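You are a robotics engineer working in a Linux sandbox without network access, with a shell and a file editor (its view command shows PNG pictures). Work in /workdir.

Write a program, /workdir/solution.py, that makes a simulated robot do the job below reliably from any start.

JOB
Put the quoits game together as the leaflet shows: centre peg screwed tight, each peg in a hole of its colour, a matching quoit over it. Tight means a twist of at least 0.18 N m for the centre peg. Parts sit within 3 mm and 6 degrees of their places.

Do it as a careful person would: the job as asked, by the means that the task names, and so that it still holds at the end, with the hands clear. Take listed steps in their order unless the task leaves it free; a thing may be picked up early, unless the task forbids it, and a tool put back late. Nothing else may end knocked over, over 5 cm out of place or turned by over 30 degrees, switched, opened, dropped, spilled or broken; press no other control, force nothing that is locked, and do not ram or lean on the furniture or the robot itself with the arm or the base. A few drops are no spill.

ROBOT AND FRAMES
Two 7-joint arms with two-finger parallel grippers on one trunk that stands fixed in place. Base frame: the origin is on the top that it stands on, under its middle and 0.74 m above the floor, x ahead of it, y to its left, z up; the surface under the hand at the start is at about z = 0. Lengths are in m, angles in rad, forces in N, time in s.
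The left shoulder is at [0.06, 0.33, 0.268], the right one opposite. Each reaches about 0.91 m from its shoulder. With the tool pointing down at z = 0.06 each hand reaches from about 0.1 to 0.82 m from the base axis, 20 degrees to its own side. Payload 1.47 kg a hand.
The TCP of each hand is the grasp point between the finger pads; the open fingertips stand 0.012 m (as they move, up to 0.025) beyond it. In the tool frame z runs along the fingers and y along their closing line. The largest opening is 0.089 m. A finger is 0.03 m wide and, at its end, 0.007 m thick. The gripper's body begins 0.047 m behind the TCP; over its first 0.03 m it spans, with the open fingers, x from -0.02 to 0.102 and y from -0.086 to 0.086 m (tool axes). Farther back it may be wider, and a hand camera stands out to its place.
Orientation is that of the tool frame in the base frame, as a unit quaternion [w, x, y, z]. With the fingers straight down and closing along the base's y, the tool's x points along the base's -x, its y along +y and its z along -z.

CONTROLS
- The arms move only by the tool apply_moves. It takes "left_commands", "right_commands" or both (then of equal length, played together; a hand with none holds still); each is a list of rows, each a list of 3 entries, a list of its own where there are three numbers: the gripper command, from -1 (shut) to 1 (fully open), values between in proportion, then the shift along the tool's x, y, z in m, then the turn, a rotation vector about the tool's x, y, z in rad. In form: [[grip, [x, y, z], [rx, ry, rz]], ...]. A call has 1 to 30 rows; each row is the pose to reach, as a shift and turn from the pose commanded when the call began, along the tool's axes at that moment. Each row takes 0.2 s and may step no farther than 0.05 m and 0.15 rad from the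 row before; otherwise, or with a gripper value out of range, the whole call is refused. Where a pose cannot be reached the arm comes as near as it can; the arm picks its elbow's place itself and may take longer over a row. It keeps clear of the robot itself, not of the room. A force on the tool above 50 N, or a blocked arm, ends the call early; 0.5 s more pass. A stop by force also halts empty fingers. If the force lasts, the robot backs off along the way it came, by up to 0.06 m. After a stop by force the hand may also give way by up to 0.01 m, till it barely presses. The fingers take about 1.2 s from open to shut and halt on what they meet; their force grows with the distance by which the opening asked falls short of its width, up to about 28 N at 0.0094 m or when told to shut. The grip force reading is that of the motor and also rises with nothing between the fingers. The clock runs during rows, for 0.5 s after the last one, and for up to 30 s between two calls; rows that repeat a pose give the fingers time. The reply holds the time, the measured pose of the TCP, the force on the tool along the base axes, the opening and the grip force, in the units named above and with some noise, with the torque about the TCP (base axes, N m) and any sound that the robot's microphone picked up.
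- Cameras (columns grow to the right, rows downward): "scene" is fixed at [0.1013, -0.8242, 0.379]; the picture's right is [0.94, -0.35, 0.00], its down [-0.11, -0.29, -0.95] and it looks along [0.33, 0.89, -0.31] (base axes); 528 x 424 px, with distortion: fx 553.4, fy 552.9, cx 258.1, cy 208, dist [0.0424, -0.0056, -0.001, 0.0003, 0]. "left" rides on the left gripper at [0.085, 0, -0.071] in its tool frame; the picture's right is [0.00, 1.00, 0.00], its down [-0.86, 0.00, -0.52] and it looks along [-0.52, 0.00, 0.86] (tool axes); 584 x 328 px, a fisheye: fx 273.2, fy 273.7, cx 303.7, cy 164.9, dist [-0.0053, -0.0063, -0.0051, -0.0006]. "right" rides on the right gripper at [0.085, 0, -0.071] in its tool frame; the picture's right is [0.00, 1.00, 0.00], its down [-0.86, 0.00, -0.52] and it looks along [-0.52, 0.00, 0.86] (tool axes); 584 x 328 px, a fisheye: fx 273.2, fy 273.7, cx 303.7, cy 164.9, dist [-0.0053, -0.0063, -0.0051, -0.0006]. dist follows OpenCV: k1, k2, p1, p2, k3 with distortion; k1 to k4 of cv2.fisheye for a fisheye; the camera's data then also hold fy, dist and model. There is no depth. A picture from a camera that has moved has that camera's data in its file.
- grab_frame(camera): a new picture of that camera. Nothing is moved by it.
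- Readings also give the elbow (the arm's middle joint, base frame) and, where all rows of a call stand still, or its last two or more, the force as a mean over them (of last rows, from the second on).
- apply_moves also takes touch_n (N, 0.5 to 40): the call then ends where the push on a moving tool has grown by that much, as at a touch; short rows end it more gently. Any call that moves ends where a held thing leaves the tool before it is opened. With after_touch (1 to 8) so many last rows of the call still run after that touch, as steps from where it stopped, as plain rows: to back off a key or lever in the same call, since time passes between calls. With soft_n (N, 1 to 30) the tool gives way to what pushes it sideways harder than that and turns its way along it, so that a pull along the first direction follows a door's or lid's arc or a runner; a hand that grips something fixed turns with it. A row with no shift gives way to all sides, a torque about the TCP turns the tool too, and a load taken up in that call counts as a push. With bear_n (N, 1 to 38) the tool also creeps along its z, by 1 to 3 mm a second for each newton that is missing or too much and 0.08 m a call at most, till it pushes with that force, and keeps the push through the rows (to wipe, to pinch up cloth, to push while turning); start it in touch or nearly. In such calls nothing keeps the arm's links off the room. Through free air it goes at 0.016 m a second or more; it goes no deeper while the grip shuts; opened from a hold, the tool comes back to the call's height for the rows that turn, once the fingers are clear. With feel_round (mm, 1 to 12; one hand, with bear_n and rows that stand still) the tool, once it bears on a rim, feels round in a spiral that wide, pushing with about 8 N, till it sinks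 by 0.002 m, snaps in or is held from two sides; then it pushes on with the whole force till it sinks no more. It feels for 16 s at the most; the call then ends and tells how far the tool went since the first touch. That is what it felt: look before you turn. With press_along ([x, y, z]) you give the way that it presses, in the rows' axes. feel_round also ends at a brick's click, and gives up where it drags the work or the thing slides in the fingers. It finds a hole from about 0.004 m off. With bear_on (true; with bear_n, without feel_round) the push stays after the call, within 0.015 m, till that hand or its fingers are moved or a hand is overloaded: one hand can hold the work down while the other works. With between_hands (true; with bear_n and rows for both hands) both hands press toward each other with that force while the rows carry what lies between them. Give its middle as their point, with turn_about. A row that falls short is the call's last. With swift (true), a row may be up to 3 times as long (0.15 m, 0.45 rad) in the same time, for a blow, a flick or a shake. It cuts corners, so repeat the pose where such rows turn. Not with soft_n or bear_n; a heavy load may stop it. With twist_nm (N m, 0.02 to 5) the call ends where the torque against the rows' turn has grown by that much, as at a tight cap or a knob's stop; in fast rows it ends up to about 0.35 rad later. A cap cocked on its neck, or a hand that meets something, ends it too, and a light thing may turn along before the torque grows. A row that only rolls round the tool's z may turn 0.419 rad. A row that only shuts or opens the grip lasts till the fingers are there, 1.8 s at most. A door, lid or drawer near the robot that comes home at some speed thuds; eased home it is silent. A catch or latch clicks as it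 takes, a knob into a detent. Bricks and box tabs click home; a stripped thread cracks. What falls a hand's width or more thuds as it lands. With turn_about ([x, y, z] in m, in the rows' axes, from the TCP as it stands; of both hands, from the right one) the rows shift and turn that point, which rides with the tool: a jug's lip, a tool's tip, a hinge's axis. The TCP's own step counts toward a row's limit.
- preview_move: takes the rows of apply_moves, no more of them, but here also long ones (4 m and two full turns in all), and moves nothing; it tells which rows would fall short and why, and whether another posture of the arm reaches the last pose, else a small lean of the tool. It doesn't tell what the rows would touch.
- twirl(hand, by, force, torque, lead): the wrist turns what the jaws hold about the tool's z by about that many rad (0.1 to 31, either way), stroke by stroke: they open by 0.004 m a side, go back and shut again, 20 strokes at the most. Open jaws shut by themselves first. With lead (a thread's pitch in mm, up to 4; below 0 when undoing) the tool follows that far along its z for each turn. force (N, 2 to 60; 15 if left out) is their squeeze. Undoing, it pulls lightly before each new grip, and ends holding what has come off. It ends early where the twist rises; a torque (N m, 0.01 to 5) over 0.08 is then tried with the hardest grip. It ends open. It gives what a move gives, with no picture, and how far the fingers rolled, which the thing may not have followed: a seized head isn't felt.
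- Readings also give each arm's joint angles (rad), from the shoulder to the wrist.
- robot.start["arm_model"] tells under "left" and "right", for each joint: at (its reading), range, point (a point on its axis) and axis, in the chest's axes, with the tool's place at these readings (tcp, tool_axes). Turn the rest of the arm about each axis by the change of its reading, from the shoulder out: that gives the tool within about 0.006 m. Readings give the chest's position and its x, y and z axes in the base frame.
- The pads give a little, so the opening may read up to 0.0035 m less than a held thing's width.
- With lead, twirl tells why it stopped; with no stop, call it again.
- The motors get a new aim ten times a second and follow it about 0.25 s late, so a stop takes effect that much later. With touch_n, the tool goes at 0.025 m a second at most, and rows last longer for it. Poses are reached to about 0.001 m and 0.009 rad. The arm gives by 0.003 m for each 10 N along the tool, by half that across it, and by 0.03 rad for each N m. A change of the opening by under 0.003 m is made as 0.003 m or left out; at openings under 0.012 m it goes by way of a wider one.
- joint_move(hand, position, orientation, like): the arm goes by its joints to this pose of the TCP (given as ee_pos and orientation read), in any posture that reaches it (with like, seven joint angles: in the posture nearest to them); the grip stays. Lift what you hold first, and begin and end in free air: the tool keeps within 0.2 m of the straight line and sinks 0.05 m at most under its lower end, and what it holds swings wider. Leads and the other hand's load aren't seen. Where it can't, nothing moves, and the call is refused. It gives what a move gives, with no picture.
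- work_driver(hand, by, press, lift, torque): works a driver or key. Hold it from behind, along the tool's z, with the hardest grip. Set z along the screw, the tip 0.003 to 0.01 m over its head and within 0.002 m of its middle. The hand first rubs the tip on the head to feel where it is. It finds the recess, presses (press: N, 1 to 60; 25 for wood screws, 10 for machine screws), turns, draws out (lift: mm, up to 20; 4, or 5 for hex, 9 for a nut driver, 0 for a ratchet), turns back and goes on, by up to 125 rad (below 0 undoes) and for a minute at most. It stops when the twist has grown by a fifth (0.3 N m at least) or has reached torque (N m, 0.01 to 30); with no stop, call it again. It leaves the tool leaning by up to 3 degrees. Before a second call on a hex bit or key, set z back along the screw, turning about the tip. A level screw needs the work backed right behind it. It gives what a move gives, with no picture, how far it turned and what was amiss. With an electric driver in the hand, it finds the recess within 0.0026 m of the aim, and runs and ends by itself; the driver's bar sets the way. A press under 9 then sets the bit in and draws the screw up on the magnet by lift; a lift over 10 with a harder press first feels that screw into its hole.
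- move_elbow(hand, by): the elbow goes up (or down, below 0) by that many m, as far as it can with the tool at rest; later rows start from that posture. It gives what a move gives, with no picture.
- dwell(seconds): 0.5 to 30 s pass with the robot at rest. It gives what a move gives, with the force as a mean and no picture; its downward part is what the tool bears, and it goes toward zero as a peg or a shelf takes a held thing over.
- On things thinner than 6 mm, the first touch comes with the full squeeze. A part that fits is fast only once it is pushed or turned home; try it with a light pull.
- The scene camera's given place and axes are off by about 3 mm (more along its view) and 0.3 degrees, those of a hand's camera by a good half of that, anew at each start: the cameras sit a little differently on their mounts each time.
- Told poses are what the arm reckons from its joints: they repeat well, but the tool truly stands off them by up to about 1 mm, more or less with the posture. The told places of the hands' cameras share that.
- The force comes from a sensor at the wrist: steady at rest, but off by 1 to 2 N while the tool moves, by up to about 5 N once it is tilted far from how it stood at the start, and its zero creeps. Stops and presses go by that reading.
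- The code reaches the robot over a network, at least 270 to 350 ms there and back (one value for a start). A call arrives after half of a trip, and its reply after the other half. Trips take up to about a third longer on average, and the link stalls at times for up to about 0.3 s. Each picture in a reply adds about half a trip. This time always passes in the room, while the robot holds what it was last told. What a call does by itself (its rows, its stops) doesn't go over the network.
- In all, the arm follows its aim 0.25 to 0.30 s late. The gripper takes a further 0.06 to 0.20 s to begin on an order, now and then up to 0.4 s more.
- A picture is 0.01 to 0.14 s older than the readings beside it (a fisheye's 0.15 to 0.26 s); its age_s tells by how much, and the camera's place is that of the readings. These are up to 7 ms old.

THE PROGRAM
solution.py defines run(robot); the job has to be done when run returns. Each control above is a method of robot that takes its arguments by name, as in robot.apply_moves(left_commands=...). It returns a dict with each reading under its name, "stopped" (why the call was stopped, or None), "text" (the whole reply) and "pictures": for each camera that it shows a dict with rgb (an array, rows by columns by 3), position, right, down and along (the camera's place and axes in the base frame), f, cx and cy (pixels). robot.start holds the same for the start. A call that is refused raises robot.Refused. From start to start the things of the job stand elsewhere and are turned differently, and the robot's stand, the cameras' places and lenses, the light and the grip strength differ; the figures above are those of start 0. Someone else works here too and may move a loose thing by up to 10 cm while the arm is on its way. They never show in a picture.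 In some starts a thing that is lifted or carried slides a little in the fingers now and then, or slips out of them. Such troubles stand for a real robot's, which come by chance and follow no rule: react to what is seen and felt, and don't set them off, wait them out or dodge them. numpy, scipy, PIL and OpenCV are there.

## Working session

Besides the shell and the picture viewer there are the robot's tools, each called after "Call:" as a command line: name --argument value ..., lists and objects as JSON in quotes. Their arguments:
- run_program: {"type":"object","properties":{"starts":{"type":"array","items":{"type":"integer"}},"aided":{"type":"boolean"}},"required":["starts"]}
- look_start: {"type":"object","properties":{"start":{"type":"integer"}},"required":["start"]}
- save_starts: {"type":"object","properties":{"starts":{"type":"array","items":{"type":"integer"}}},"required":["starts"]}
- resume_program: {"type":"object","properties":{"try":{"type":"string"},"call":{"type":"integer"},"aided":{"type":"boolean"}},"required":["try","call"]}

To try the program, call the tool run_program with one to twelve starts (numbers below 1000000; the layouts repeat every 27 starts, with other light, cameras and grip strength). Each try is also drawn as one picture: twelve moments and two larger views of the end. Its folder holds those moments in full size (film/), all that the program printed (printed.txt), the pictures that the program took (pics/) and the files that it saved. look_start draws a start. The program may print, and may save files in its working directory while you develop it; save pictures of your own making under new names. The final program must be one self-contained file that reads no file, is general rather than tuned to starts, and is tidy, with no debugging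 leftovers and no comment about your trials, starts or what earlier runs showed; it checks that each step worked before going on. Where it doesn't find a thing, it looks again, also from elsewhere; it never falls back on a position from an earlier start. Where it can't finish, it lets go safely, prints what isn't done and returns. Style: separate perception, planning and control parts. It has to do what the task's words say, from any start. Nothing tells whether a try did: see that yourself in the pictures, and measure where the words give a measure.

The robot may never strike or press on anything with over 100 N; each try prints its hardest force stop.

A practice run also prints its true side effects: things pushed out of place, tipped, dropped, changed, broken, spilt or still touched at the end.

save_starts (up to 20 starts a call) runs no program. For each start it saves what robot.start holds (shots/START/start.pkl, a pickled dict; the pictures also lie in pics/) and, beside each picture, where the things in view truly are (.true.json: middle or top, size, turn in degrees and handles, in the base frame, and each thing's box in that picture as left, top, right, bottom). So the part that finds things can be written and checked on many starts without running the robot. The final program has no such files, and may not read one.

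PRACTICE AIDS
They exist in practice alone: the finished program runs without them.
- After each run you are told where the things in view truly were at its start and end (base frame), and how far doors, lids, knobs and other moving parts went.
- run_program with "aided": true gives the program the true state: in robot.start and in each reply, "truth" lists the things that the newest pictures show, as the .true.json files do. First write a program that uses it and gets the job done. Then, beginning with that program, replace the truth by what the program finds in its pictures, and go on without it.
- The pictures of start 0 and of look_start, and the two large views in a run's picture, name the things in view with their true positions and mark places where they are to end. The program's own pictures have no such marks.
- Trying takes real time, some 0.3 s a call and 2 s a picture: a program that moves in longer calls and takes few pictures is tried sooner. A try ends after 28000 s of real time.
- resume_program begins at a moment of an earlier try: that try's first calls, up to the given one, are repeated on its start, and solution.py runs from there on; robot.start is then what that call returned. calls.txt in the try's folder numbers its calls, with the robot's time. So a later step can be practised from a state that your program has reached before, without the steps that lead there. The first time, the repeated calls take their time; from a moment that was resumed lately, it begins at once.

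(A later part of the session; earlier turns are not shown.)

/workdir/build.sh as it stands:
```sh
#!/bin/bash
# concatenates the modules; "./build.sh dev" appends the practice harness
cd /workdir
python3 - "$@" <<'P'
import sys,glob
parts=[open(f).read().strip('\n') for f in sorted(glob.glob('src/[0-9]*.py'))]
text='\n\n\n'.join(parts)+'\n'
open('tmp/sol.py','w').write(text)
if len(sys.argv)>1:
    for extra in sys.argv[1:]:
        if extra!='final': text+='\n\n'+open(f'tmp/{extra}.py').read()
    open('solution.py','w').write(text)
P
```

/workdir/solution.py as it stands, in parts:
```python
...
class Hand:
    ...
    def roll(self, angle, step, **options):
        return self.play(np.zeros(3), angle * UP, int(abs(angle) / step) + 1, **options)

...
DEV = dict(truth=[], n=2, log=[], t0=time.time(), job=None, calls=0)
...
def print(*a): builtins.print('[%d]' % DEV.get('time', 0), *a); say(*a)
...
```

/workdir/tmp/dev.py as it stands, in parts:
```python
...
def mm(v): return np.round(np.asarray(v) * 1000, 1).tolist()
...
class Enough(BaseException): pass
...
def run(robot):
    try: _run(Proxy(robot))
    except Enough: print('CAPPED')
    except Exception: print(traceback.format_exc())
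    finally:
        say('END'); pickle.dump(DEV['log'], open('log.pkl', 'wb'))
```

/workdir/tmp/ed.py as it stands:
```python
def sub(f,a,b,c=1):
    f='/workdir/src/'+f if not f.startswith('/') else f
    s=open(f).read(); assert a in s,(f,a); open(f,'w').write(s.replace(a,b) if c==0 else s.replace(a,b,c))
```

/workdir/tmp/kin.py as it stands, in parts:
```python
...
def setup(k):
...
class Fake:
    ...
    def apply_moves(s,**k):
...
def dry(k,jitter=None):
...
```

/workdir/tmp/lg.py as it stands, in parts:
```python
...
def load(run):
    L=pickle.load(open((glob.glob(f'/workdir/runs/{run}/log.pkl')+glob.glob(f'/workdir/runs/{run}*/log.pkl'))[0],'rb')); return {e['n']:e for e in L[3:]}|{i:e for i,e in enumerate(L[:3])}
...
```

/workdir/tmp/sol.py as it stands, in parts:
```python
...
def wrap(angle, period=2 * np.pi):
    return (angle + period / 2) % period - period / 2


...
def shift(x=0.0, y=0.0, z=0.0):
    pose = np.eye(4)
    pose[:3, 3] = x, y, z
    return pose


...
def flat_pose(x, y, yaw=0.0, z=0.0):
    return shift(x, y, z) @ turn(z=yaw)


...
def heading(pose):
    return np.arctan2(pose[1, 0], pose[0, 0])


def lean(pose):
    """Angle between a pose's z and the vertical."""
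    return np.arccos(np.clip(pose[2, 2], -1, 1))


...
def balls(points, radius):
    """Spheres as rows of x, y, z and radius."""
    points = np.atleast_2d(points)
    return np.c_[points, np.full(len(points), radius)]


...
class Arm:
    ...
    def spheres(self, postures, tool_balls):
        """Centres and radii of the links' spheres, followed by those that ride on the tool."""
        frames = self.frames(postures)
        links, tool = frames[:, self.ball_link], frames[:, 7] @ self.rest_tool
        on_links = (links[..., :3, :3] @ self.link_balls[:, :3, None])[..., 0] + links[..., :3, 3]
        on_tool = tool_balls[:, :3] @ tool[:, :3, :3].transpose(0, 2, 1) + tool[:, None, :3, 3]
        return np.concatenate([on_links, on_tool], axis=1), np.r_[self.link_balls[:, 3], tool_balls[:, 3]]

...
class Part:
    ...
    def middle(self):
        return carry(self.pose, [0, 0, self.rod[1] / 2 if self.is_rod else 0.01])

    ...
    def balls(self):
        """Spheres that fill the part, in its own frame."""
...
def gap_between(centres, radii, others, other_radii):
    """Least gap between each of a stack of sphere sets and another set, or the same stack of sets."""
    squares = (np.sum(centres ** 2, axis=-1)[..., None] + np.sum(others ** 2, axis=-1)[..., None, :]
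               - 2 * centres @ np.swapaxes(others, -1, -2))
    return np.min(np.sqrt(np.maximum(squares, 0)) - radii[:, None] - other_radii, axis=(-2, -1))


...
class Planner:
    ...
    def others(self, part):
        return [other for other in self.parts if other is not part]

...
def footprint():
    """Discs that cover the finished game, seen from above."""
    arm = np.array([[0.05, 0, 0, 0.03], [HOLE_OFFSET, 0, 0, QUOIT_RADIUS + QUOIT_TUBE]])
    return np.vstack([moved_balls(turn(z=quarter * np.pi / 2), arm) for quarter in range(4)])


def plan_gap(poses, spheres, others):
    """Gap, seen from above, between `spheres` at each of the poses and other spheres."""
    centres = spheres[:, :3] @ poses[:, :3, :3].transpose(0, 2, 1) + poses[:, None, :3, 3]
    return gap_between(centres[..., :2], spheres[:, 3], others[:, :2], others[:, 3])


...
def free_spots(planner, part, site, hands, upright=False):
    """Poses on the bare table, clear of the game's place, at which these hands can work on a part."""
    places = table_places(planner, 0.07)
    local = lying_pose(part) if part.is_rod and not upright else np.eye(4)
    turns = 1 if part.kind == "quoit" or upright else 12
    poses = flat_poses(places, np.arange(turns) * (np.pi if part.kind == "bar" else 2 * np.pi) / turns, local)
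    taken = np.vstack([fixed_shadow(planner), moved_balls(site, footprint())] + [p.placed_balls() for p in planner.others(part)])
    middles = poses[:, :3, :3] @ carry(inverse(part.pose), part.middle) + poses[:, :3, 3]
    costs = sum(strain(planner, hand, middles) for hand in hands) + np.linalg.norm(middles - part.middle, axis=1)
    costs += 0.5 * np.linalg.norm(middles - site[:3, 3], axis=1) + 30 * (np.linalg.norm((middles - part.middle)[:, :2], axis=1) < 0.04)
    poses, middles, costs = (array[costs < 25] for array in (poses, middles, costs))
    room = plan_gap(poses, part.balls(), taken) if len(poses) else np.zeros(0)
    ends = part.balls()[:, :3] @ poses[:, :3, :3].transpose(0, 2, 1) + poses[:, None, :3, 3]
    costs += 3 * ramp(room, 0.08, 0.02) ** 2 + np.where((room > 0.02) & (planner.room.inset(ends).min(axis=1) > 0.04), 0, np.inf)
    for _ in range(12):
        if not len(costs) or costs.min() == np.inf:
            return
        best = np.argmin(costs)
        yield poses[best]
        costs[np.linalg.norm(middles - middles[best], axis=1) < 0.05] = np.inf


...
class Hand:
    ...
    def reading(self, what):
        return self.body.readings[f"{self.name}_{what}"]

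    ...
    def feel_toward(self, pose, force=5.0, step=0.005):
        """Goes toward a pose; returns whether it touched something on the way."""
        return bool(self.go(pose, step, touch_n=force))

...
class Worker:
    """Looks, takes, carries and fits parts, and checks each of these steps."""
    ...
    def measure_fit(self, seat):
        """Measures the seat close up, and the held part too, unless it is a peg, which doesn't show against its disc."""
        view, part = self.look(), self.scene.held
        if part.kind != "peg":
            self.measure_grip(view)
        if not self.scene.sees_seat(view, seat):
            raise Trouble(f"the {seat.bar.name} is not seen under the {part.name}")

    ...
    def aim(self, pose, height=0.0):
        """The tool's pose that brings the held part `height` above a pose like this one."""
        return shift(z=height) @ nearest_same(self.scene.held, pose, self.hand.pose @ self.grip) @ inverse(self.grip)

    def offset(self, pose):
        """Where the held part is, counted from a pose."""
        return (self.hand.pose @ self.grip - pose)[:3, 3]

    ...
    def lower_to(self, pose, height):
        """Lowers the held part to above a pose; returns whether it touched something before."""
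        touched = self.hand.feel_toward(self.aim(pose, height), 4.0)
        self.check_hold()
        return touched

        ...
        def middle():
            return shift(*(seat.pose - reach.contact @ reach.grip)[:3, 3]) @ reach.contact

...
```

```bash
cd /workdir/runs; for r in 023 024 025; do echo "== $r"; wc -l ${r}_start99/solution.py; tail -42 ${r}_start99/solution.py | cut -c1-200; head -c 1500 ${r}_start99/printed.txt; done; sed -n 262,270p 026_start102/calls.txt
```

```text
== 023
17 023_start99/solution.py
import numpy as np
from scipy.spatial.transform import Rotation
def show(tag, r):
    T = r.get("truth", [])
    print(tag, r.get("right_ee_pos"), r.get("right_wrist_force"), r.get("right_moment"), r.get("right_finger_gap"), (r.get("stopped") or "")[:20], r.get("heard", ""),
          [(t["name"][:6], *np.round(np.array(t["centre"]) * 1000).astype(int).tolist(), int(t["yaw"]), int(t["tilt"])) for t in T if "peg" in t["name"] and "holder" not in t["name"] or "lower" in t["
def run(robot):
    s = robot.start
    show("start", s)
    R = Rotation.from_quat(np.roll(s["right_orientation"], -1)).as_matrix()
    show("pic", robot.grab_frame(camera="right"))
    robot.grab_frame(camera="scene")
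    down = R.T @ [0, 0, -0.001]
    for k in range(7):
        show("move", robot.apply_moves(right_commands=[[-1, down.tolist(), [0, 0, 0]]] * 2))
        show("pic", robot.grab_frame(camera="right"))
    robot.grab_frame(camera="scene")
start [0.3707, 0.1717, 0.0532] [-0.9, -0.1, -1.3] [-0.08, -0.19, 0.11] 0.0133   [('lower ', 503, 224, 16, 18, 0), ('blue p', 536, 121, 53, 171, 0), ('red pe', 401, 191, 53, 170, 0), ('red pe', 607, 257, 53, -160, 0), ('blue p', 470, 327, 53, -159, 0), ('centre', 503, 224, 79, 57, 0)]
pic None None None None   [('lower ', 503, 224, 16, 18, 0), ('blue p', 536, 121, 53, 171, 0), ('red pe', 401, 191, 53, 170, 0), ('red pe', 607, 257, 53, -160, 0), ('blue p', 470, 327, 53, -159, 0), ('centre', 503, 224, 79, 57, 0)]
move [0.3709, 0.1716, 0.0523] [-1.3, 0.0, -1.3] [-0.09, -0.23, 0.13] 0.0129   [('lower ', 503, 224, 16, 18, 0), ('blue p', 536, 121, 53, 171, 0), ('red pe', 401, 191, 53, 170, 0), ('red pe', 607, 257, 53, -160, 0), ('blue p', 470, 327, 53, -159, 0), ('centre', 503, 224, 79, 57, 0)]
pic None None None None   [('lower ', 503, 224, 16, 18, 0), ('blue p', 536, 121, 53, 171, 0), ('red pe', 401, 191, 53, 170, 0), ('red pe', 607, 257, 53, -160, 0), ('blue p', 470, 327, 53, -159, 0), ('centre', 503, 224, 79, 57, 0)]
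move [0.3707, 0.1721, 0.0517] [-0.9, 0.0, -1.2] [-0.09, -0.19, 0.1] 0.0133   [('lower ', 503, 224, 16, 18, 0), ('blue p', 536, 121, 53, 171, 0), ('red pe', 401, 191, 53, 170, 0), ('red pe', 606, 257, 53, -160, 0), ('blue p', 470, 327, 53, -159, 0), ('centre', 503, 224, 79, 57, 0)]
pic None None None None   [('lower ', 503, 224, 16, 18, 0), ('blue p', 536, 121, 53, 171, 0), ('red pe', 401, 191, 53, 170, 0), ('red pe', 606, 257, 53, -160, 0), ('blue p', 470, 327, 53, == 024
14 024_start99/solution.py
import numpy as np
from scipy.spatial.transform import Rotation
def show(tag, r):
    T = r.get("truth", [])
    print(tag, r.get("time_s"), r.get("right_ee_pos"), r.get("right_wrist_force"), (r.get("stopped") or "")[:40], r.get("heard", ""),
          "" if tag != "pic" else [(*np.round(np.array(t["centre"]) * 1000).astype(int).tolist(), int(t["yaw"]), int(t["tilt"])) for t in T if "peg" in t["name"] and "holder" not in t["name"] or "lowe
def run(robot):
    s = robot.start
    show("start", s)
    print(s["text"][:900])
    for k in range(4):
        show("pic", robot.grab_frame(camera="right"))
        robot.grab_frame(camera="scene")
        show("dwell", robot.dwell(seconds=0.5))
start 554.2 [0.3703, 0.1728, 0.0506] [-0.9, 0.1, -1.2] stopped in row 6 (right hand): the force  
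time_s: 554.2
left_ee_pos: [0.2907, 0.2461, 0.6266]
left_orientation: [0.02, 0.978, -0.171, 0.118]
left_wrist_force: [-0.2, -0.6, 0.2]
left_moment: [0.07, 0.0, 0.03]
left_finger_gap: 0.0324
left_grip_force: 0.1
left_joint angles: [0.323, -0.449, 0.012, 1.253, 0.007, 2.098, -0.009]
left_elbow: [-0.016, 0.3551, 0.5551]
right_ee_pos: [0.3703, 0.1728, 0.0506]
right_orientation: [0.152, 0.846, -0.329, 0.392]
right_wrist_force: [-0.9, 0.1, -1.2]
right_moment: [-0.11, -0.21, 0.1]
right_finger_gap: 0.0133
right_grip_force: 28.0
right_joint angles: [1.302, 0.949, -0.01, 1.271, -0.749, 1.449, 2.339]
right_elbow: [0.1321, -0.0709, 0.3959]
right joints allow a turn about the tool's z of: [1.047, -5.411]
chest position: [-0.0, 0.0002, 0.2681]
chest axes: [[1.0, 0.0, 0.0], [0.0, 1.0, 0.0], [0.0, 0.0, 1.0]]
stopped in row 6 (right hand): the force on the tool changed by as much as was asked; the comman
pic None None None   [(501, 217, 16, 12, 0), (576, 139, 20, -48, 100), (393, 193, 53, 179, 1), (607, 240, 53, -153, 1), (478, 322, 53, 162, 2), (501, 217, 79, 52, 0)]
dwell 556.6 [0.3707, 0.1719, 0.0508] [-1.4, -0.1, -0.9]  thud 
pic None None None   [(498, 218, 16, 9, 0), (574, 135, 17, -57, 102), (441, 202, 42, -8, 108), (591, 321, 9, 99, 90), (489, 411, 9, 7, 90), (498, 218, 79, 49, 0)]
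dwell 559.1 [0.3707, 0.172, 0.0508] [-1.3, -0.3, -0.8]   
pic None None None   [(498, 218, 16, 9, 0), (574, == 025
26 025_start99/solution.py
SEED,N,STEP,TOUCH=0,45,0.0012,2.5
import numpy as np
from scipy.spatial.transform import Rotation
def state(r):
    return [(*np.round(np.array(t["centre"]) * 1000).astype(int).tolist(), int(t["yaw"]), int(t["tilt"])) for t in r.get("truth", []) if t["name"] in ("red peg", "blue peg", "lower bar")]
def run(robot):
    s = robot.start
    R = Rotation.from_quat(np.roll(s["right_orientation"], -1)).as_matrix()
    home = np.array(s["right_ee_pos"]); pos = home
    first = state(robot.grab_frame(camera="right")); rng = np.random.default_rng(SEED)
    def go(target, n, **k):
        d = R.T @ (target - pos)
        return robot.apply_moves(right_commands=[[-1, (d * min((i + 1) / n, 1)).tolist(), [0, 0, 0]] for i in range(n + 1)], **k)
    out = []
    for k in range(N):
        off = np.r_[rng.normal(0, 0.0005, 2), 0]
        r = go(home + off - [0, 0, 0.011], int(0.011 / STEP) + 1, touch_n=TOUCH); pos = np.array(r["right_ee_pos"])
        out.append("%.1f" % r["right_wrist_force"][2])
        r = go(home + off, 1); pos = np.array(r["right_ee_pos"])
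        if k % 3 == 2 or r.get("heard"):
            now = state(robot.grab_frame(camera="right"))
            if now != first:
                print(k, now); 
                if max(t[4] for t in now) > 20: break
                first = now
    print("touches", k + 1, " ".join(out))
2 [(504, 224, 16, 18, 0), (536, 122, 53, 171, 0), (401, 192, 53, 170, 0), (606, 257, 53, -160, 0), (470, 327, 53, -159, 0)]
8 [(504, 224, 16, 18, 0), (536, 122, 53, 171, 0), (401, 192, 53, 171, 0), (606, 257, 53, -160, 0), (470, 327, 53, -159, 0)]
14 [(504, 224, 16, 18, 0), (536, 122, 53, 171, 0), (401, 192, 53, 171, 0), (606, 257, 53, -160, 0), (471, 327, 53, -159, 0)]
touches 45 0.0 -0.7 -0.7 -0.5 -0.2 -0.5 -0.5 -0.6 -0.4 -0.9 -0.8 -0.6 -0.6 -0.6 -0.7 -0.5 -0.4 -1.4 -1.0 -0.9 0.0 -0.8 -0.6 -0.8 -0.5 -0.3 -0.4 -0.4 -0.6 -0.5 -0.8 -0.5 -0.6 -0.4 -0.2 -0.9 -0.6 -0.2 -0.8 -1.1 -0.6 -1.1 -0.7 -0.7 -0.9
262 560.9 s grab_frame
263 562.8 s apply_moves
264 567.6 s apply_moves
265 567.9 s grab_frame
266 570.0 s apply_moves
267 572.2 s apply_moves
268 572.5 s grab_frame
269 574.4 s apply_moves
270 575.6 s apply_moves
```

```bash
cd /workdir; cat > tmp/probe_head.py <<'E'
import numpy as np
from scipy.spatial.transform import Rotation
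def state(r):
    return ' '.join('%s(%d,%d,%d|%d,%d)' % (t["name"][0] + t["name"].split()[-1][0], *np.round(np.array(t["centre"]) * 1000), t["yaw"], t["tilt"]) for t in r.get("truth", []) if t["name"] in ("red peg", "blue peg", "lower bar", "upper bar", "centre peg"))
class P:
    def __init__(s, robot, hand="right"):
        s.r, s.h = robot, hand; s.last = robot.start; s.grip = -1
    def move(s, d, n=1, **k):
        R = Rotation.from_quat(np.roll(s.last[s.h + "_orientation"], -1)).as_matrix(); d = R.T @ d
        s.last = s.r.apply_moves(**{s.h + "_commands": [[s.grip, (d * min((i + 1) / n, 1)).tolist(), [0, 0, 0]] for i in range(n + 1)]}, **k)
        return s.last
    def show(s):
        print(s.last["time_s"], s.last[s.h + "_ee_pos"][2], s.last[s.h + "_wrist_force"], s.last.get("heard", ""), state(s.r.grab_frame(camera=s.h)))
    def dwell(s, t):
        s.last = s.r.dwell(seconds=t)
E
cat tmp/probe_head.py - > solution.py <<'E'
def run(robot):
    p = P(robot)
    p.move([0, 0, 0.012]); p.show()
    for k in range(5):
        p.dwell(0.5); p.show()
E
```

```text
(no output)
```

Call:
resume_program --try "022_start99" --call 265 --aided true

```text
start 99: the program ran to its end; ended at 566 s after 12 calls; force stops 0; side effects: quoit ring red is still touched; picture: runs/027_start99/film.png
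truly, at the start (base frame, m): lower bar middle [0.397, 0.231, 0.016], turned 42.0 degrees; upper bar middle [0.38, 0.479, 0.01], turned 61.0 degrees; blue peg middle [0.691, 0.413, 0.055], turned -156.0 degrees; blue quoit middle [0.258, 0.251, 0.007], turned 152.0 degrees; red peg middle [0.645, 0.393, 0.055], turned -156.0 degrees; red quoit middle [0.173, 0.136, 0.007], turned 33.0 degrees; red peg middle [0.599, 0.373, 0.055], turned -156.0 degrees; red quoit middle [0.408, 0.074, 0.007], turned 123.0 degrees; blue peg middle [0.553, 0.353, 0.055], turned -156.0 degrees; blue quoit middle [0.194, -0.071, 0.007], turned 33.0 degrees; centre peg middle [0.622, 0.584, 0.014], turned -144.0 degrees; leaflet middle [0.581, -0.051, 0.133], turned -135.0 degrees; peg holder middle [0.622, 0.383, 0.011], turned -156.0 degrees
truly, at the end (base frame, m): lower bar middle [0.494, 0.217, 0.016], turned 13.0 degrees; upper bar middle [0.494, 0.218, 0.01], turned 103.0 degrees; blue peg middle [0.574, 0.136, 0.018], turned -57.0 degrees; blue quoit middle [0.258, 0.251, 0.007], turned 152.0 degrees; red peg middle [0.445, 0.204, 0.049], turned 4.0 degrees; red quoit middle [0.4, 0.192, 0.04], turned 156.0 degrees; red peg middle [0.629, 0.177, 0.009], turned 84.0 degrees; red quoit middle [0.408, 0.074, 0.007], turned 123.0 degrees; blue peg middle [0.469, 0.323, 0.053], turned 149.0 degrees; blue quoit middle [0.194, -0.071, 0.007], turned 33.0 degrees; centre peg middle [0.494, 0.217, 0.079], turned 53.0 degrees; leaflet middle [0.581, -0.051, 0.133], turned -135.0 degrees; peg holder middle [0.621, 0.383, 0.011], turned -156.0 degrees
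555.5 0.0627 [-1.1, -0.4, -1.6]  lb(494,217,16|13,0) ub(494,218,10|103,0) bp(574,136,18|-57,102) rp(445,204,49|3,121) rp(629,177,9|84,90) bp(469,323,53|149,0) cp(494,217,79|53,0)
557.4 0.0626 [-0.7, 0.1, -1.4]  lb(494,217,16|13,0) ub(494,218,10|103,0) bp(574,136,18|-57,102) rp(445,204,49|4,120) rp(629,177,9|84,90) bp(469,323,53|149,0) cp(494,217,79|53,0)
559.3 0.0626 [-0.7, 0.1, -1.5]  lb(494,217,16|13,0) ub(494,218,10|103,0) bp(574,136,18|-57,102) rp(445,204,49|4,120) rp(629,177,9|84,90) bp(469,323,53|149,0) cp(494,217,79|53,0)
561.2 0.0626 [-0.8, 0.2, -1.5]  lb(494,217,16|13,0) ub(494,218,10|103,0) bp(574,136,18|-57,102) rp(445,204,49|4,120) rp(629,177,9|84,90) bp(469,323,53|149,0) cp(494,217,79|53,0)
563.1 0.0626 [-0.9, 0.1, -1.5]  lb(494,217,16|13,0) ub(494,218,10|103,0) bp(574,136,18|-57,102) rp(445,204,49|4,120) rp(629,177,9|84,90) bp(469,323,53|149,0) cp(494,217,79|53,0)
565.0 0.0626 [-0.9, 0.1, -1.4]  lb(494,217,16|13,0) ub(494,218,10|103,0) bp(574,136,18|-57,102) rp(445,204,49|4,120) rp(629,177,9|84,90) bp(469,323,53|149,0) cp(494,217,79|53,0)
```

```bash
cd /workdir/tmp; cat > r2.py <<'E'
import pickle,glob,sys,numpy as np
L={e['n']:e for e in pickle.load(open(f'/workdir/runs/{sys.argv[1]}/log.pkl','rb'))[3:]}
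for n in map(int,sys.argv[2:]):
    e=L[n]; print(n,e['camera'][0],np.round(np.array(e['st'][e['camera']+'_ee_pos'])*1000).astype(int).tolist(),' '.join('%s(%d,%d,%d|%d,%d)' % (t["name"][0] + t["name"].split()[-1][0], *np.round(np.array(t["centre"]) * 1000), t["yaw"], t["tilt"]) for t in e['truth'] if t['name'] not in ('leaflet','peg holder','upper bar','centre peg')))
E
python3 r2.py 014_start16 69 70 71 72 73 74 75; echo; python3 r2.py 016_start37 53 54 55 56 57 58 66 67 68 69 70 71 72; echo;  python3 r2.py 018_start39 56 57 58 59; sed -n 272,412p ../runs/026_start102/diag.txt | grep -v "seat True\|track" | tail -62 | cut -c1-190
```

```text
69 l [409, 207, 51] lb(352,123,16|164,0) bp(323,19,53|35,0) bq(322,19,27|-104,0) rp(457,94,53|20,0) rq(457,94,27|-50,0) rp(248,152,53|80,0) rq(288,536,7|29,0) bp(382,227,53|19,0) bq(380,227,27|30,0)
70 l [409, 207, 155] lb(352,123,16|164,0) bp(323,19,53|35,0) bq(322,19,27|-104,0) rp(457,94,53|20,0) rq(457,94,27|-50,0) rp(248,152,53|80,0) rq(288,536,7|29,0) bp(381,228,53|19,0) bq(380,227,27|30,0)
71 l [312, 563, 135] lb(352,123,16|164,0) bp(323,19,53|35,0) bq(322,19,27|-104,0) rp(457,94,53|20,0) rq(457,94,27|-50,0) rp(248,152,53|80,0) rq(288,536,7|29,0) bp(381,228,53|19,0) bq(380,227,27|30,0)
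72 l [280, 136, 156] lb(352,123,16|164,0) bp(323,19,53|35,0) bq(322,19,27|-104,0) rp(457,94,53|20,0) rq(457,94,27|-50,0) rp(248,152,53|80,0) rq(249,151,133|-45,1) bp(381,228,53|19,0) bq(380,227,27|30,0)
73 l [453, 59, 156] lb(489,51,16|161,0) bp(758,-45,-731|81,90) bq(450,-50,27|-104,0) rp(530,22,39|153,104) rq(586,31,27|-37,0) rp(387,85,53|86,0) rq(456,94,134|-113,2) bp(522,154,53|57,1) bq(512,164,23|24,25)
74 l [585, 217, 136] lb(501,50,16|163,0) bp(758,-45,-731|81,90) bq(447,-50,22|-101,24) rp(533,24,38|145,103) rq(592,36,27|-35,0) rp(307,109,9|-160,90) rq(550,224,113|-29,1) bp(532,154,53|90,0) bq(526,167,23|18,25)
75 l [584, 216, 159] lb(501,50,16|163,0) bp(758,-45,-731|81,90) bq(446,-51,22|-101,24) rp(533,23,38|145,103) rq(592,35,27|-35,0) rp(276,98,9|20,90) rq(549,223,139|-29,7) bp(532,154,53|87,0) bq(526,165,23|20,26)

53 r [361, -1, 155] lb(224,-42,16|13,0) bp(199,62,53|166,0) bq(261,372,7|89,0) rp(119,-67,53|137,0) rq(-132,90,7|-87,0) rp(330,-18,53|166,0) rq(328,-16,131|-150,3) bp(250,-148,53|165,0) bq(17,-143,7|100,0)
54 r [361, -4, 62] lb(224,-42,16|13,0) bp(199,62,53|166,0) bq(261,372,7|89,0) rp(119,-67,53|137,0) rq(-132,90,7|-87,0) rp(330,-18,53|166,0) rq(329,-19,39|-150,3) bp(250,-148,53|165,0) bq(17,-143,7|100,0)
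55 r [362, -4, 52] lb(224,-40,16|16,0) bp(189,67,54|-119,8) bq(261,372,7|89,0) rp(148,-24,25|-64,91) rq(-132,90,7|-87,0) rp(332,-20,60|-149,14) rq(330,-18,29|-150,2) bp(248,-140,55|-178,9) bq(17,-143,7|100,0)
56 r [362, -2, 51] lb(260,-111,16|46,0) bp(193,-29,60|-180,17) bq(261,372,7|89,0) rp(78,139,9|-68,90) rq(-132,90,7|-87,0) rp(335,-33,53|-86,0) rq(329,-17,28|-150,2) bp(339,-185,53|-117,0) bq(17,-143,7|100,0)
57 r [369, 180, 136] lb(260,-111,16|46,0) bp(193,-29,60|-180,17) bq(261,372,7|89,0) rp(78,139,9|-68,90) rq(-132,90,7|-87,0) rp(335,-33,53|-86,0) rq(349,151,113|-118,2) bp(339,-185,53|-117,0) bq(17,-143,7|100,0)
58 r [370, 182, 137] lb(260,-111,16|46,0) bp(193,-29,60|-180,17) bq(261,372,7|89,0) rp(78,139,9|-68,90) rq(-132,90,7|-87,0) rp(335,-33,53|-86,0) rq(350,151,7|-118,0) bp(339,-185,53|-117,0) bq(17,-143,7|100,0)
66 r [208, -12, 155] lb(260,-111,16|46,0) bp(193,-29,60|-180,17) bq(182,-37,131|-104,3) rp(78,139,9|-68,90) rq(-132,90,7|-87,0) rp(335,-33,53|-86,0) rq(335,-32,27|-117,0) bp(339,-185,53|-117,0) bq(17,-143,7|100,0)
67 r [216, 159, 135] lb(260,-111,16|46,0) bp(193,-29,60|-180,17) bq(224,124,110|-46,3) rp(78,139,9|-68,90) rq(-132,90,7|-87,0) rp(335,-33,53|-86,0) rq(335,-32,27|-117,0) bp(339,-185,53|-117,0) bq(17,-143,7|100,0)
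68 r [215, 160, 139] lb(260,-111,16|46,0) bp(193,-29,60|-180,17) bq(223,125,7|-45,0) rp(78,139,9|-68,90) rq(-132,90,7|-87,0) rp(335,-33,53|-86,0) rq(335,-32,27|-117,0) bp(339,-185,53|-117,0) bq(17,-143,7|100,0)
69 r [216, 160, 136] lb(260,-111,16|46,0) bp(193,-29,60|-180,17) bq(223,125,7|-45,0) rp(78,139,9|-68,90) rq(-132,90,7|-87,0) rp(335,-33,53|-86,0) rq(335,-32,27|-117,0) bp(339,-185,53|-117,0) bq(17,-143,7|100,0)
70 r [218, -29, 155] lb(260,-111,16|46,0) bp(193,-29,60|-180,17) bq(184,-37,133|-133,2) rp(78,139,9|-68,90) rq(-132,90,7|-87,0) rp(335,-33,53|-86,0) rq(335,-32,27|-117,0) bp(339,-185,53|-117,0) bq(17,-143,7|100,0)
71 r [220, -29, 61] lb(257,-104,16|43,0) bp(183,-25,53|178,0) bq(185,-38,41|-133,2) rp(78,139,9|-68,90) rq(-132,90,7|-87,0) rp(335,-30,53|-102,1) rq(335,-30,27|-120,0) bp(556,-117,12|8,90) bq(17,-143,7|100,0)
72 r [221, -19, 49] lb(257,-104,16|43,0) bp(183,-25,53|178,0) bq(186,-27,28|-133,2) rp(78,139,9|-68,90) rq(-132,90,7|-87,0) rp(336,-30,53|-102,0) rq(335,-30,27|-120,0) bp(556,-117,12|8,90) bq(17,-143,7|100,0)

56 r [244, 133, 155] lb(274,-3,16|109,0) bp(171,-39,53|130,0) bq(373,33,27|-6,0) rp(238,99,53|159,0) rq(239,98,133|-45,2) rp(310,-106,53|145,0) rq(374,-274,7|131,0) bp(375,32,53|175,0) bq(105,-136,7|-126,0)
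57 r [243, 136, 62] lb(274,-3,16|109,0) bp(171,-39,53|130,0) bq(373,33,27|-6,0) rp(238,99,53|159,0) rq(238,100,39|-45,1) rp(310,-106,53|145,0) rq(374,-274,7|131,0) bp(375,32,53|175,0) bq(105,-136,7|-126,0)
58 r [243, 135, 50] lb(274,-3,16|109,0) bp(171,-39,53|130,0) bq(373,33,27|-6,0) rp(238,98,53|159,0) rq(239,100,28|-46,3) rp(309,-105,53|151,0) rq(374,-274,7|131,0) bp(375,32,53|175,0) bq(105,-136,7|-126,0)
59 r [242, 134, 155] lb(274,-3,16|109,0) bp(171,-39,53|130,0) bq(373,33,27|-6,0) rp(238,98,53|159,0) rq(238,99,27|-45,0) rp(309,-105,53|151,0) rq(374,-274,7|131,0) bp(375,32,53|175,0) bq(105,-136,7|-126,0)
[ 945 p95 c435]   seated blue peg 0.85 off [0.0, 0.1] lean 0.1 [0.4,-0.3,-0.0]
[ 945 p95 c435]   seated blue peg 0.00 off [0.0, 0.0] lean 0.0 [-45.7,58.0,36.0]t101/0.0
[ 945 p95 c435]   seated blue quoit 0.74 off [0.2, -0.5] lean 0.0 [1.5,-0.5,0.0]
[ 945 p95 c435]  LOOK AT [0.42 0.02 0.02]
[ 948 p96 c437]   seated red peg 0.78 off [-0.2, 0.1] lean 0.8 [-0.8,-0.7,-0.0]t0/0.8
[ 948 p96 c437]   seated blue peg 0.17 off [0.1, -0.2] lean 4.8 [-44.1,53.9,35.8]t101/4.8
[ 948 p96 c437]   seated blue quoit 0.81 off [-1.2, -0.8] lean 0.0 [-0.6,0.1,0.0]
[ 948 p96 c437]  LOOK AT [0.3  0.12 0.02]
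[ 951 p97 c439]   seated blue peg 0.00 off [0.0, 0.0] lean 0.0 [-46.4,58.5,36.0]t101/0.0
[ 951 p97 c439]   seated red quoit 0.66 off [-0.2, -0.8] lean 0.0 [-0.8,-0.1,0.0]
[ 951 p97 c439]  LOOK AT [ 0.32 -0.1   0.02]
[ 963 p98 c444]   seated red quoit 0.72 off [0.4, 0.7] lean 0.0 [-0.9,0.8,0.0]
[ 963 p98 c444]  LOOK AT [0.2  0.   0.01]
[ 967 p99 c446]   seated blue peg 0.00 off [0.0, 0.0] lean 0.0 [-45.6,58.2,36.0]t101/0.0
[ 967 p99 c446]  LOOK AT [0.2  0.   0.01]
[ 979 p100 c451]   seated blue peg 0.00 off [0.0, 0.0] lean 0.4 [-45.9,58.1,36.0]t101/0.4
[ 979 p100 c451]  LOOK AT [0.2 0.  0. ]
[ 991 p101 c456]   seated blue peg 0.00 off [-0.0, -0.0] lean 0.5 [-46.0,58.4,36.0]t101/0.5
[ 991 p101 c456] Trouble: not seen in place: blue peg
[ 994 p102 c458]  LOOK AT [0.2 0.  0. ]
[ 997 p103 c460]   stock 2 missing []
[ 997 p103 c460] SHIFT blue peg
[ 997 p103 c460] TAKE blue peg left cost 2.9 at [ 0.249 -0.055  0.009] tilt 45 q [ 1.7  0.5 -0.4  1.7 -0.3  1.5  2.5]
[1021 p104 c468]   took True 0.0182 27.8
[1021 p104 c468]  BRING [[0.175, -0.125]]
[1025 p105 c470]   in hand 0.48 d [5.3, -0.3, -5.2] rot [0.0, 0.0, -0.0] origin moved [5.3, -0.3, -5.2] [0.3,0.9,0.1]t12/0.3
[1029 p105 c471]   q [1.1 0.7 0.  1.2 0.3 1.9 0.4]
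[1036 p105 c473]    touch True [0.1, 0.2, 0.5] F [0.3, -0.6, 1.1]
[1036 p105 c473]   let go at [175.1, -124.8, -0.0] F [0.3, -0.6, 1.1]
[1040 p106 c476] MOVED blue peg [-36.3, 40.2, -39.0] [-8.2,7.4,-0.0]t90/90.0
[1040 p106 c476] SHIFT blue peg
[1040 p106 c476] TAKE blue peg left cost 0.9 at [ 0.139 -0.085  0.009] tilt 45 q [ 0.6  0.8  0.8  1.5 -0.1  1.7 -2.5]
[1058 p107 c483]   took True 0.0175 27.9
[1058 p107 c483]  BRING [[0.15, -0.125]]
[1066 p108 c486]   in hand 0.34 d [1.0, 0.7, -0.9] rot [0.0, 0.0, 0.0] origin moved [1.0, 0.7, -0.9] [-0.2,-1.8,-10.3]t180/0.1
[1069 p108 c487]   q [1.2 0.8 0.  1.1 0.2 2.  0.2]
[1078 p108 c489]    touch True [0.6, 0.3, -9.9] F [0.7, -0.3, 1.1]
[1078 p108 c489]   let go at [150.6, -124.7, -0.0] F [0.7, -0.3, 1.1]
[1082 p109 c492] TAKE blue peg left cost 0.5 at [ 0.151 -0.125  0.048] tilt 0 q [ 1.4  0.  -0.   2.1  0.   1.   0.1]
[1098 p110 c499]   took True 0.0182 28.0
[1098 p110 c499]  BRING [[0.201, 0.004]]
[1100 p111 c501]   in hand 0.63 d [-8.0, 0.7, 10.5] rot [-0.0, 4.6, 0.0] origin moved [-1.8, 0.7, 10.2] [-1.7,3.8,-10.8]t180/4.5
[1104 p111 c502]   q [ 1.2 -0.3  0.   2.4 -0.   1.1 -0.1]
[1118 p112 c508]    touch True [-0.5, 0.6, 2.0] F [0.4, 0.1, 1.0]
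[1119 p112 c509]    press True [0.0, 0.2, 2.0]
[1119 p112 c509]   let go at [200.6, 3.8, 7.0] F [0.5, 0.0, 0.9]
[1123 p113 c512]   seated blue peg 0.45 off [-0.0, -0.1] lean 3.4 [-214.5,-20.3,-0.1]t0/3.4
[1123 p113 c512] VERIFY 1
[1123 p113 c512]  LOOK AT [0.2  0.   0.01]
[1127 p114 c514]   seated blue peg 0.00 off [0.0, 0.0] lean 0.0 [-215.7,-18.8,0.0]
[1127 p114 c514]  LOOK AT [0.2  0.   0.01]
[1130 p115 c516]   seated blue peg 0.00 off [-0.0, 0.0] lean 1.5 [-215.9,-16.4,-0.0]t0/1.5
[1130 p115 c516]  LOOK AT [0.2  0.   0.01]
[1133 p116 c518]   seated blue peg 0.17 off [0.2, 0.1] lean 4.0 [-211.9,-16.5,-0.1]t0/4.0
[1133 p116 c518] Trouble: not seen in place: blue peg
[1137 p117 c520]  LOOK AT [0.2 0.  0. ]
[1140 p118 c522]   stock 2 missing ['blue peg']
[1140 p118 c522]  LOOK AT [0. 0. 0.]
[1140 p118 c522]  LOOK AT [ 0.2 -0.2  0. ]
[1143 p119 c524]   stock 3 missing []
[1143 p119 c524] SHIFT blue peg
[1143 p119 c524]  LOOK AT [ 0.13 -0.28  0.  ]
```

```bash
cd /workdir; ./build.sh; cd tmp; cat > r4.py <<'E'
import kin; from kin import *
import cProfile,pstats,signal
st,room,parts=setup(20)
print(room.table[:2,3],np.degrees(heading(room.table)),room.half_size,room.leaflet[:2,3])
for p in parts: print(p.name,p.middle.round(3))
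def alarm(*a): raise KeyboardInterrupt
signal.signal(signal.SIGALRM,alarm); signal.alarm(150)
sol.choose_site=lambda p: flat_pose(.5,.55,np.pi/2)
kin.V=True
pr=cProfile.Profile(); pr.enable()
try: dry(20)
except KeyboardInterrupt: traceback.print_exc()
pr.disable(); pstats.Stats(pr).sort_stats('cumulative').print_stats(18)
E
python3 r4.py 2>&1 | cut -c1-200 | head -90
```

```text
[0.39059498 0.20223442] -135.50000000000003 [0.67387841 0.39989659] [ 0.55730598 -0.03377682]
lower bar [0.434 0.219 0.01 ]
upper bar [0.561 0.565 0.01 ]
blue peg [0.727 0.439 0.055]
blue quoit [ 0.249 -0.051  0.01 ]
red peg [0.696 0.4   0.055]
red quoit [0.11  0.102 0.01 ]
red peg [0.664 0.361 0.055]
red quoit [0.294 0.256 0.01 ]
blue peg [0.633 0.322 0.055]
blue quoit [ 0.144 -0.168  0.01 ]
centre peg [0.302 0.436 0.014]
holder [0.68 0.38 0.01]
ub:l22 [0.561 0.565 0.01 ]
lb:l0 [0.434 0.219 0.01 ]
ub:l22 [0.275 0.1   0.01 ]
cp:l0 [0.302 0.436 0.014]
cp:l0 [0.375 0.4   0.058]
rp:l0 [0.664 0.361 0.055]
bp:l0 [0.633 0.322 0.055]
rp:l0 [0.696 0.4   0.055]
bp:l0 [0.727 0.439 0.055]
bq:l50 [ 0.249 -0.051  0.01 ]
bq:l50 [ 0.144 -0.168  0.01 ]
rq:l50 [0.294 0.256 0.01 ]
rq:l50 [0.11  0.102 0.01 ]
20 cpu 31 legs 55 travel 51 parks [78, 23] site [0.5  0.55] ub:l22* lb:l0* ub:l22 cp:l0* cp:l0 rp:l0 bp:l0 rp:l0 bp:l0 bq:l50 bq:l50 rq:l50 rq:l50 ok
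         6736348 function calls (6735313 primitive calls) in 31.772 seconds

   Ordered by: cumulative time
   List reduced from 543 to 18 due to restriction <18>

   ncalls  tottime  percall  cumtime  percall filename:lineno(function)
        1    0.000    0.000   31.775   31.775 /workdir/tmp/kin.py:65(dry)
        1    0.000    0.000   31.687   31.687 /workdir/tmp/sol.py:2592(work)
       15    0.000    0.000   31.687    2.112 /workdir/tmp/sol.py:2459(step)
       12    0.001    0.000   27.487    2.291 /workdir/tmp/sol.py:2493(fill)
       27    0.006    0.000   24.204    0.896 /workdir/tmp/sol.py:1678(transfer)
      588    0.238    0.000   20.894    0.036 /workdir/tmp/sol.py:1607(reach)
      317    0.016    0.000   15.037    0.047 /workdir/tmp/sol.py:1662(picking)
    16373   13.141    0.001   14.881    0.001 /workdir/tmp/sol.py:1392(gap_between)
      553    0.097    0.000   10.012    0.018 /workdir/tmp/sol.py:1594(parks_beside)
     6766    2.197    0.000    7.264    0.001 /workdir/tmp/sol.py:1414(room_for)
      263    0.015    0.000    5.868    0.022 /workdir/tmp/sol.py:1668(placing)
     2098    0.308    0.000    5.861    0.003 /workdir/tmp/sol.py:1431(arm_room)
     4660    0.227    0.000    5.265    0.001 /workdir/tmp/sol.py:1423(hand_room)
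        2    0.000    0.000    4.409    2.204 /workdir/tmp/sol.py:2550(shift_part)
       98    0.002    0.000    4.184    0.043 /workdir/tmp/sol.py:1692(whole_trail)
        2    0.001    0.000    3.887    1.943 /workdir/tmp/sol.py:1876(stopover)
        1    0.000    0.000    3.288    3.288 /workdir/tmp/sol.py:2545(move_aside)
   516739    2.870    0.000    2.870    0.000 {method 'reduce' of 'numpy.ufunc' objects}
```

```bash
cd /workdir; free -m; nproc; ulimit -a | head -20; cat /sys/fs/cgroup/memory.max /sys/fs/cgroup/memory.events 2>/dev/null; ls -la --time-style=full-iso runs/026_start10[1-4]/{diag.txt,solution.py,printed.txt} runs/026_start11*/{diag.txt,solution.py}
cat > tmp/watch.py <<'E'
import faulthandler, resource
WD = open('watch.txt', 'w'); faulthandler.enable(WD); faulthandler.dump_traceback_later(20, repeat=True, file=WD)
_say = say
def say(*a): _say('{%.0fs %dMB}' % (time.time() - DEV['t0'], resource.getrusage(resource.RUSAGE_SELF).ru_maxrss / 1024), *a)
CAP_S = 60
E
./build.sh dev watch
```

```text
               total        used        free      shared  buff/cache   available
Mem:            3984         311        3509          13         396        3673
Swap:              0           0           0
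2
real-time non-blocking time  (microseconds, -R) unlimited
core file size              (blocks, -c) 0
data seg size               (kbytes, -d) unlimited
scheduling priority                 (-e) 0
file size                   (blocks, -f) unlimited
pending signals                     (-i) 15873
max locked memory           (kbytes, -l) 8192
max memory size             (kbytes, -m) unlimited
open files                          (-n) 20000
pipe size                (512 bytes, -p) 8
POSIX message queues         (bytes, -q) 819200
real-time priority                  (-r) 0
stack size                  (kbytes, -s) 8192
cpu time                   (seconds, -t) unlimited
max user processes                  (-u) 15873
virtual memory              (kbytes, -v) unlimited
file locks                          (-x) unlimited
-rw-r--r-- 1 agent agent    436 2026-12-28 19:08:29.089909317 +0000 runs/026_start101/diag.txt
-rw-r--r-- 1 agent agent      0 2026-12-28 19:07:21.133320222 +0000 runs/026_start101/printed.txt
-rw-r--r-- 1 agent agent 138714 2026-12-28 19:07:20.765580654 +0000 runs/026_start101/solution.py
-rw-r--r-- 1 agent agent  28685 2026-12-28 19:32:58.493963022 +0000 runs/026_start102/diag.txt
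-rw-r--r-- 1 agent agent    630 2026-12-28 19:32:58.493963022 +0000 runs/026_start102/printed.txt
-rw-r--r-- 1 agent agent 138714 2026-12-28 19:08:21.812769806 +0000 runs/026_start102/solution.py
-rw-r--r-- 1 agent agent  17821 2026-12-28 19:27:11.445950338 +0000 runs/026_start103/diag.txt
-rw-r--r-- 1 agent agent     78 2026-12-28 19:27:11.445950338 +0000 runs/026_start103/printed.txt
-rw-r--r-- 1 agent agent 138714 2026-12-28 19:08:17.217908883 +0000 runs/026_start103/solution.py
-rw-r--r-- 1 agent agent  17056 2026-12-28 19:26:46.337949420 +0000 runs/026_start104/diag.txt
-rw-r--r-- 1 agent agent    214 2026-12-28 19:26:46.337949420 +0000 runs/026_start104/printed.txt
-rw-r--r-- 1 agent agent 138714 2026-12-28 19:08:18.519835452 +0000 runs/026_start104/solution.py
-rw-r--r-- 1 agent agent  20147 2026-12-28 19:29:11.197954715 +0000 runs/026_start112/diag.txt
-rw-r--r-- 1 agent agent 138714 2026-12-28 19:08:22.486678035 +0000 runs/026_start112/solution.py
-rw-r--r-- 1 agent agent  16990 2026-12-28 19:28:46.725953820 +0000 runs/026_start114/diag.txt
-rw-r--r-- 1 agent agent 138714 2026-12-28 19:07:53.828538084 +0000 runs/026_start114/solution.py
-rw-r--r-- 1 agent agent  18344 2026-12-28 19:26:06.953947981 +0000 runs/026_start115/diag.txt
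-rw-r--r-- 1 agent agent 138714 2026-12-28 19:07:21.508196860 +0000 runs/026_start115/solution.py
```

Call:
run_program --starts '[101]' --aided true

```text
start 101: the program ran to its end; ended at 69 s after 26 calls; force stops 0; side effects: none; picture: runs/028_start101/film.png
truly, at the start (base frame, m): lower bar middle [0.434, 0.219, 0.016], turned -123.0 degrees; upper bar middle [0.561, 0.565, 0.01], turned -86.0 degrees; blue peg middle [0.727, 0.439, 0.055], turned -129.0 degrees; blue quoit middle [0.249, -0.051, 0.007], turned -40.0 degrees; red peg middle [0.696, 0.4, 0.055], turned -129.0 degrees; red quoit middle [0.11, 0.102, 0.007], turned 72.0 degrees; red peg middle [0.664, 0.361, 0.055], turned -129.0 degrees; red quoit middle [0.294, 0.256, 0.007], turned 142.0 degrees; blue peg middle [0.633, 0.322, 0.055], turned -129.0 degrees; blue quoit middle [0.144, -0.168, 0.007], turned -113.0 degrees; centre peg middle [0.302, 0.436, 0.014], turned 180.0 degrees; leaflet middle [0.555, -0.024, 0.133], turned -139.0 degrees; peg holder middle [0.68, 0.38, 0.011], turned -129.0 degrees
truly, at the end (base frame, m): lower bar middle [0.434, 0.219, 0.016], turned -123.0 degrees; upper bar middle [0.277, 0.099, 0.01], turned 135.0 degrees; blue peg middle [0.727, 0.439, 0.055], turned -129.0 degrees; blue quoit middle [0.249, -0.051, 0.007], turned -40.0 degrees; red peg middle [0.696, 0.4, 0.055], turned -129.0 degrees; red quoit middle [0.11, 0.102, 0.007], turned 72.0 degrees; red peg middle [0.664, 0.361, 0.055], turned -129.0 degrees; red quoit middle [0.294, 0.256, 0.007], turned 142.0 degrees; blue peg middle [0.633, 0.322, 0.055], turned -129.0 degrees; blue quoit middle [0.144, -0.168, 0.007], turned -113.0 degrees; centre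 peg middle [0.302, 0.436, 0.014], turned 180.0 degrees; leaflet middle [0.555, -0.024, 0.133], turned -139.0 degrees
[68] CAPPED
```

```bash
cd /workdir; cut -c1-330 runs/028_start101/diag.txt | head -12; head -30 runs/028_start101/watch.txt | cut -c1-150; dmesg 2>/dev/null | tail -5
```

```text
[   8 p8 c9] {16s 288MB}   stock 9 missing []
[   8 p8 c9] {17s 288MB} survey: missing [] mounts {'left': ([1.4, 2.0, -2.7], [-3.2, 1.5, 0.3]), 'right': ([0.3, 1.3, -0.1], [-1.6, -0.3, -0.3])} 
      h[0.667 0.381] lb[0.434 0.22 ] ub[0.558 0.563] cp[0.304 0.436]L rp[0.689 0.4  ] rp[0.657 0.362] bp[0.626 0.324] bp[0.721 0.438] rq[0.115 0.101] rq[0.296 0.257] bq[ 0.252 -0.05 ] bq[ 0.149 -0.165]
[   8 p8 c9] {28s 288MB} site [0.5  0.55] 90.0
[   8 p8 c9] {28s 288MB} SHIFT upper bar
[   8 p8 c9] {30s 1799MB} TAKE upper bar left cost 1.3 at [0.558 0.563 0.01 ] tilt 22 q [-0.5  0.4 -0.   1.7  0.4  1.2  0.9]
[  40 p9 c13] {48s 1799MB}   track ub[-0.1,-0.8,-0.0]y-0.2
[  52 p9 c17] {57s 1799MB}   took True 0.045 26.5
[  52 p9 c17] {57s 1799MB}  BRING [[0.275, 0.1]]
[  56 p10 c20] {62s 1799MB}   in hand 0.69 d [0.1, -0.1, -0.0] rot [-0.6, -0.4, -0.1] origin moved [0.0, -0.1, 0.3] [-0.2,0.9,-0.0]y0.1t0/0.6
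[  56 p10 c20] {62s 1799MB}   track rq[1.7,0.8,0.0] rq[0.9,1.1,0.0]
[  58 p10 c21] {64s 1799MB}   q [ 0.8 -0.2  0.   2.5  0.   1.2  0. ]
Timeout (0:00:20)!
Thread 0x00007f01beb01780 (most recent call first):
  File "solution.py", line 199 in frames
  File "solution.py", line 212 in spheres
  File "solution.py", line 1433 in arm_room
  File "solution.py", line 1635 in reach
  File "solution.py", line 1670 in placing
  File "solution.py", line 1805 in <genexpr>
  File "solution.py", line 1555 in <genexpr>
  File "solution.py", line 1555 in cheapest
  File "solution.py", line 1805 in site_trouble
  File "solution.py", line 1844 in choose_site
  File "solution.py", line 2726 in choose_site
  File "solution.py", line 2472 in step
  File "solution.py", line 2679 in g
  File "solution.py", line 2598 in work
  File "solution.py", line 2679 in g
  File "solution.py", line 2679 in g
  File "solution.py", line 2630 in run
  File "solution.py", line 2740 in run
  File "<frozen runpy>", line 88 in _run_code
  File "<frozen runpy>", line 203 in _run_module_as_main
Timeout (0:00:20)!
Thread 0x00007f01beb01780 (most recent call first):
  File "solution.py", line 2651 in call
  File "solution.py", line 1923 in command
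```

```bash
cd /workdir/tmp; cat > e2.py <<'E'
from ed import sub
sub('70_site.py','''    return gap_between(centres[..., :2], spheres[:, 3], others[:, :2], others[:, 3])
''','''    batches = np.array_split(centres[..., :2], len(poses) // 50 + 1)
    return np.concatenate([gap_between(batch, spheres[:, 3], others[:, :2], others[:, 3]) for batch in batches])
''')
sub('70_site.py','''    room = plan_gap(poses, part.balls(), taken) if len(poses) else np.zeros(0)
''','''    room = plan_gap(poses, part.balls(), taken)
''')
sub('/workdir/tmp/dev.py',"        say('END');","        import resource; say('END', resource.getrusage(resource.RUSAGE_SELF).ru_maxrss // 1024, 'MB');")
E
python3 e2.py; cd ..; ./build.sh; cd tmp; python3 - <<'E'
from sol import *
print(plan_gap(np.zeros((0,4,4)),footprint(),footprint()))
E
cat > r5.py <<'E'
import kin; from kin import *
import resource
for k in (20,4,9): dry(k); print(resource.getrusage(resource.RUSAGE_SELF).ru_maxrss//1024,'MB')
E
python3 r5.py
cat > touch.py <<'E'
STYLES = [(2.5, 0.0012), (2.5, 0.0012), (8.0, 0.005)]
def tstate():
    return [(t["name"], np.array(t["centre"]), t["yaw"], t["tilt"]) for t in DEV['truth'] if t["name"] in ("red peg", "blue peg", "lower bar")]
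def change(a, b):
    out = []
    for n, c, y, t in a:
        m = [x for x in b if x[0] == n]
        if not m: continue
        o = min(m, key=lambda x: np.linalg.norm(x[1] - c))
        out.append((round(1000 * np.linalg.norm(o[1] - c)), abs(wrap(o[2] - y, 360))))
    return np.max(out, axis=0)
def lay(self, seat):
    rng = np.random.default_rng(1)
    self.lower_to(seat.pose, 0.012); self.measure_fit(seat)
    before = tstate(); events = []
    for block in range(45):
        force, step = STYLES[block % 3]
        for k in range(4):
            pose = shift(*rng.normal(0, 0.0005, 2)) @ seat.pose
            self.hand.feel_toward(self.aim(pose, 0.004), 6.0, 0.006)
            self.hand.feel_toward(self.aim(pose, -0.008), force, step)
            say('T', block, k, mm(self.offset(seat.pose)), self.hand.reading('wrist_force'))
        self.measure_fit(seat); now = tstate(); d = change(before, now); before = now
        if d[0] > 2 or d[1] > 2: events.append((block, force, int(d[0]), int(d[1])))
        if d[0] > 20: break
    print('EXP', seat.name, self.hand.name, 'tilt %.0f' % np.degrees(np.pi - lean(self.hand.pose)), 'blocks', block + 1, 'events', events)
    raise Enough()
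Worker.lay_over_peg = lay
E
cd ..; ./build.sh dev touch
```

```text
[]
20 cpu 39 legs 59 travel 58 parks [78, 23] site [0.45 0.25] lb:r0* ub:l0 cp:l0* cp:l0 rp:l0 bp:l0 rp:l0 bp:l0 rq:r50 bq:l50 bq:l50 rq:l50 ok
119 MB
4 cpu 57 legs 77 travel 68 parks [78, 78] site [ 0.35 -0.07] lb:l0* ub:r0 cp:l35* cp:l45* cp:l0 rp:l0 bp:l0 bp:r0 rp:l0 bq:r50 rq:r50 bq:r50 rq:l50 ok
122 MB
9 cpu 40 legs 61 travel 66 parks [78, 25] site [ 0.32 -0.02] lb:l0* ub:l22 cp:l45* cp:l0 rp:l0 bp:l0 rp:l0 bp:l0 bq:l50 rq:l50 bq:r50 rq:r50 ok
126 MB
```

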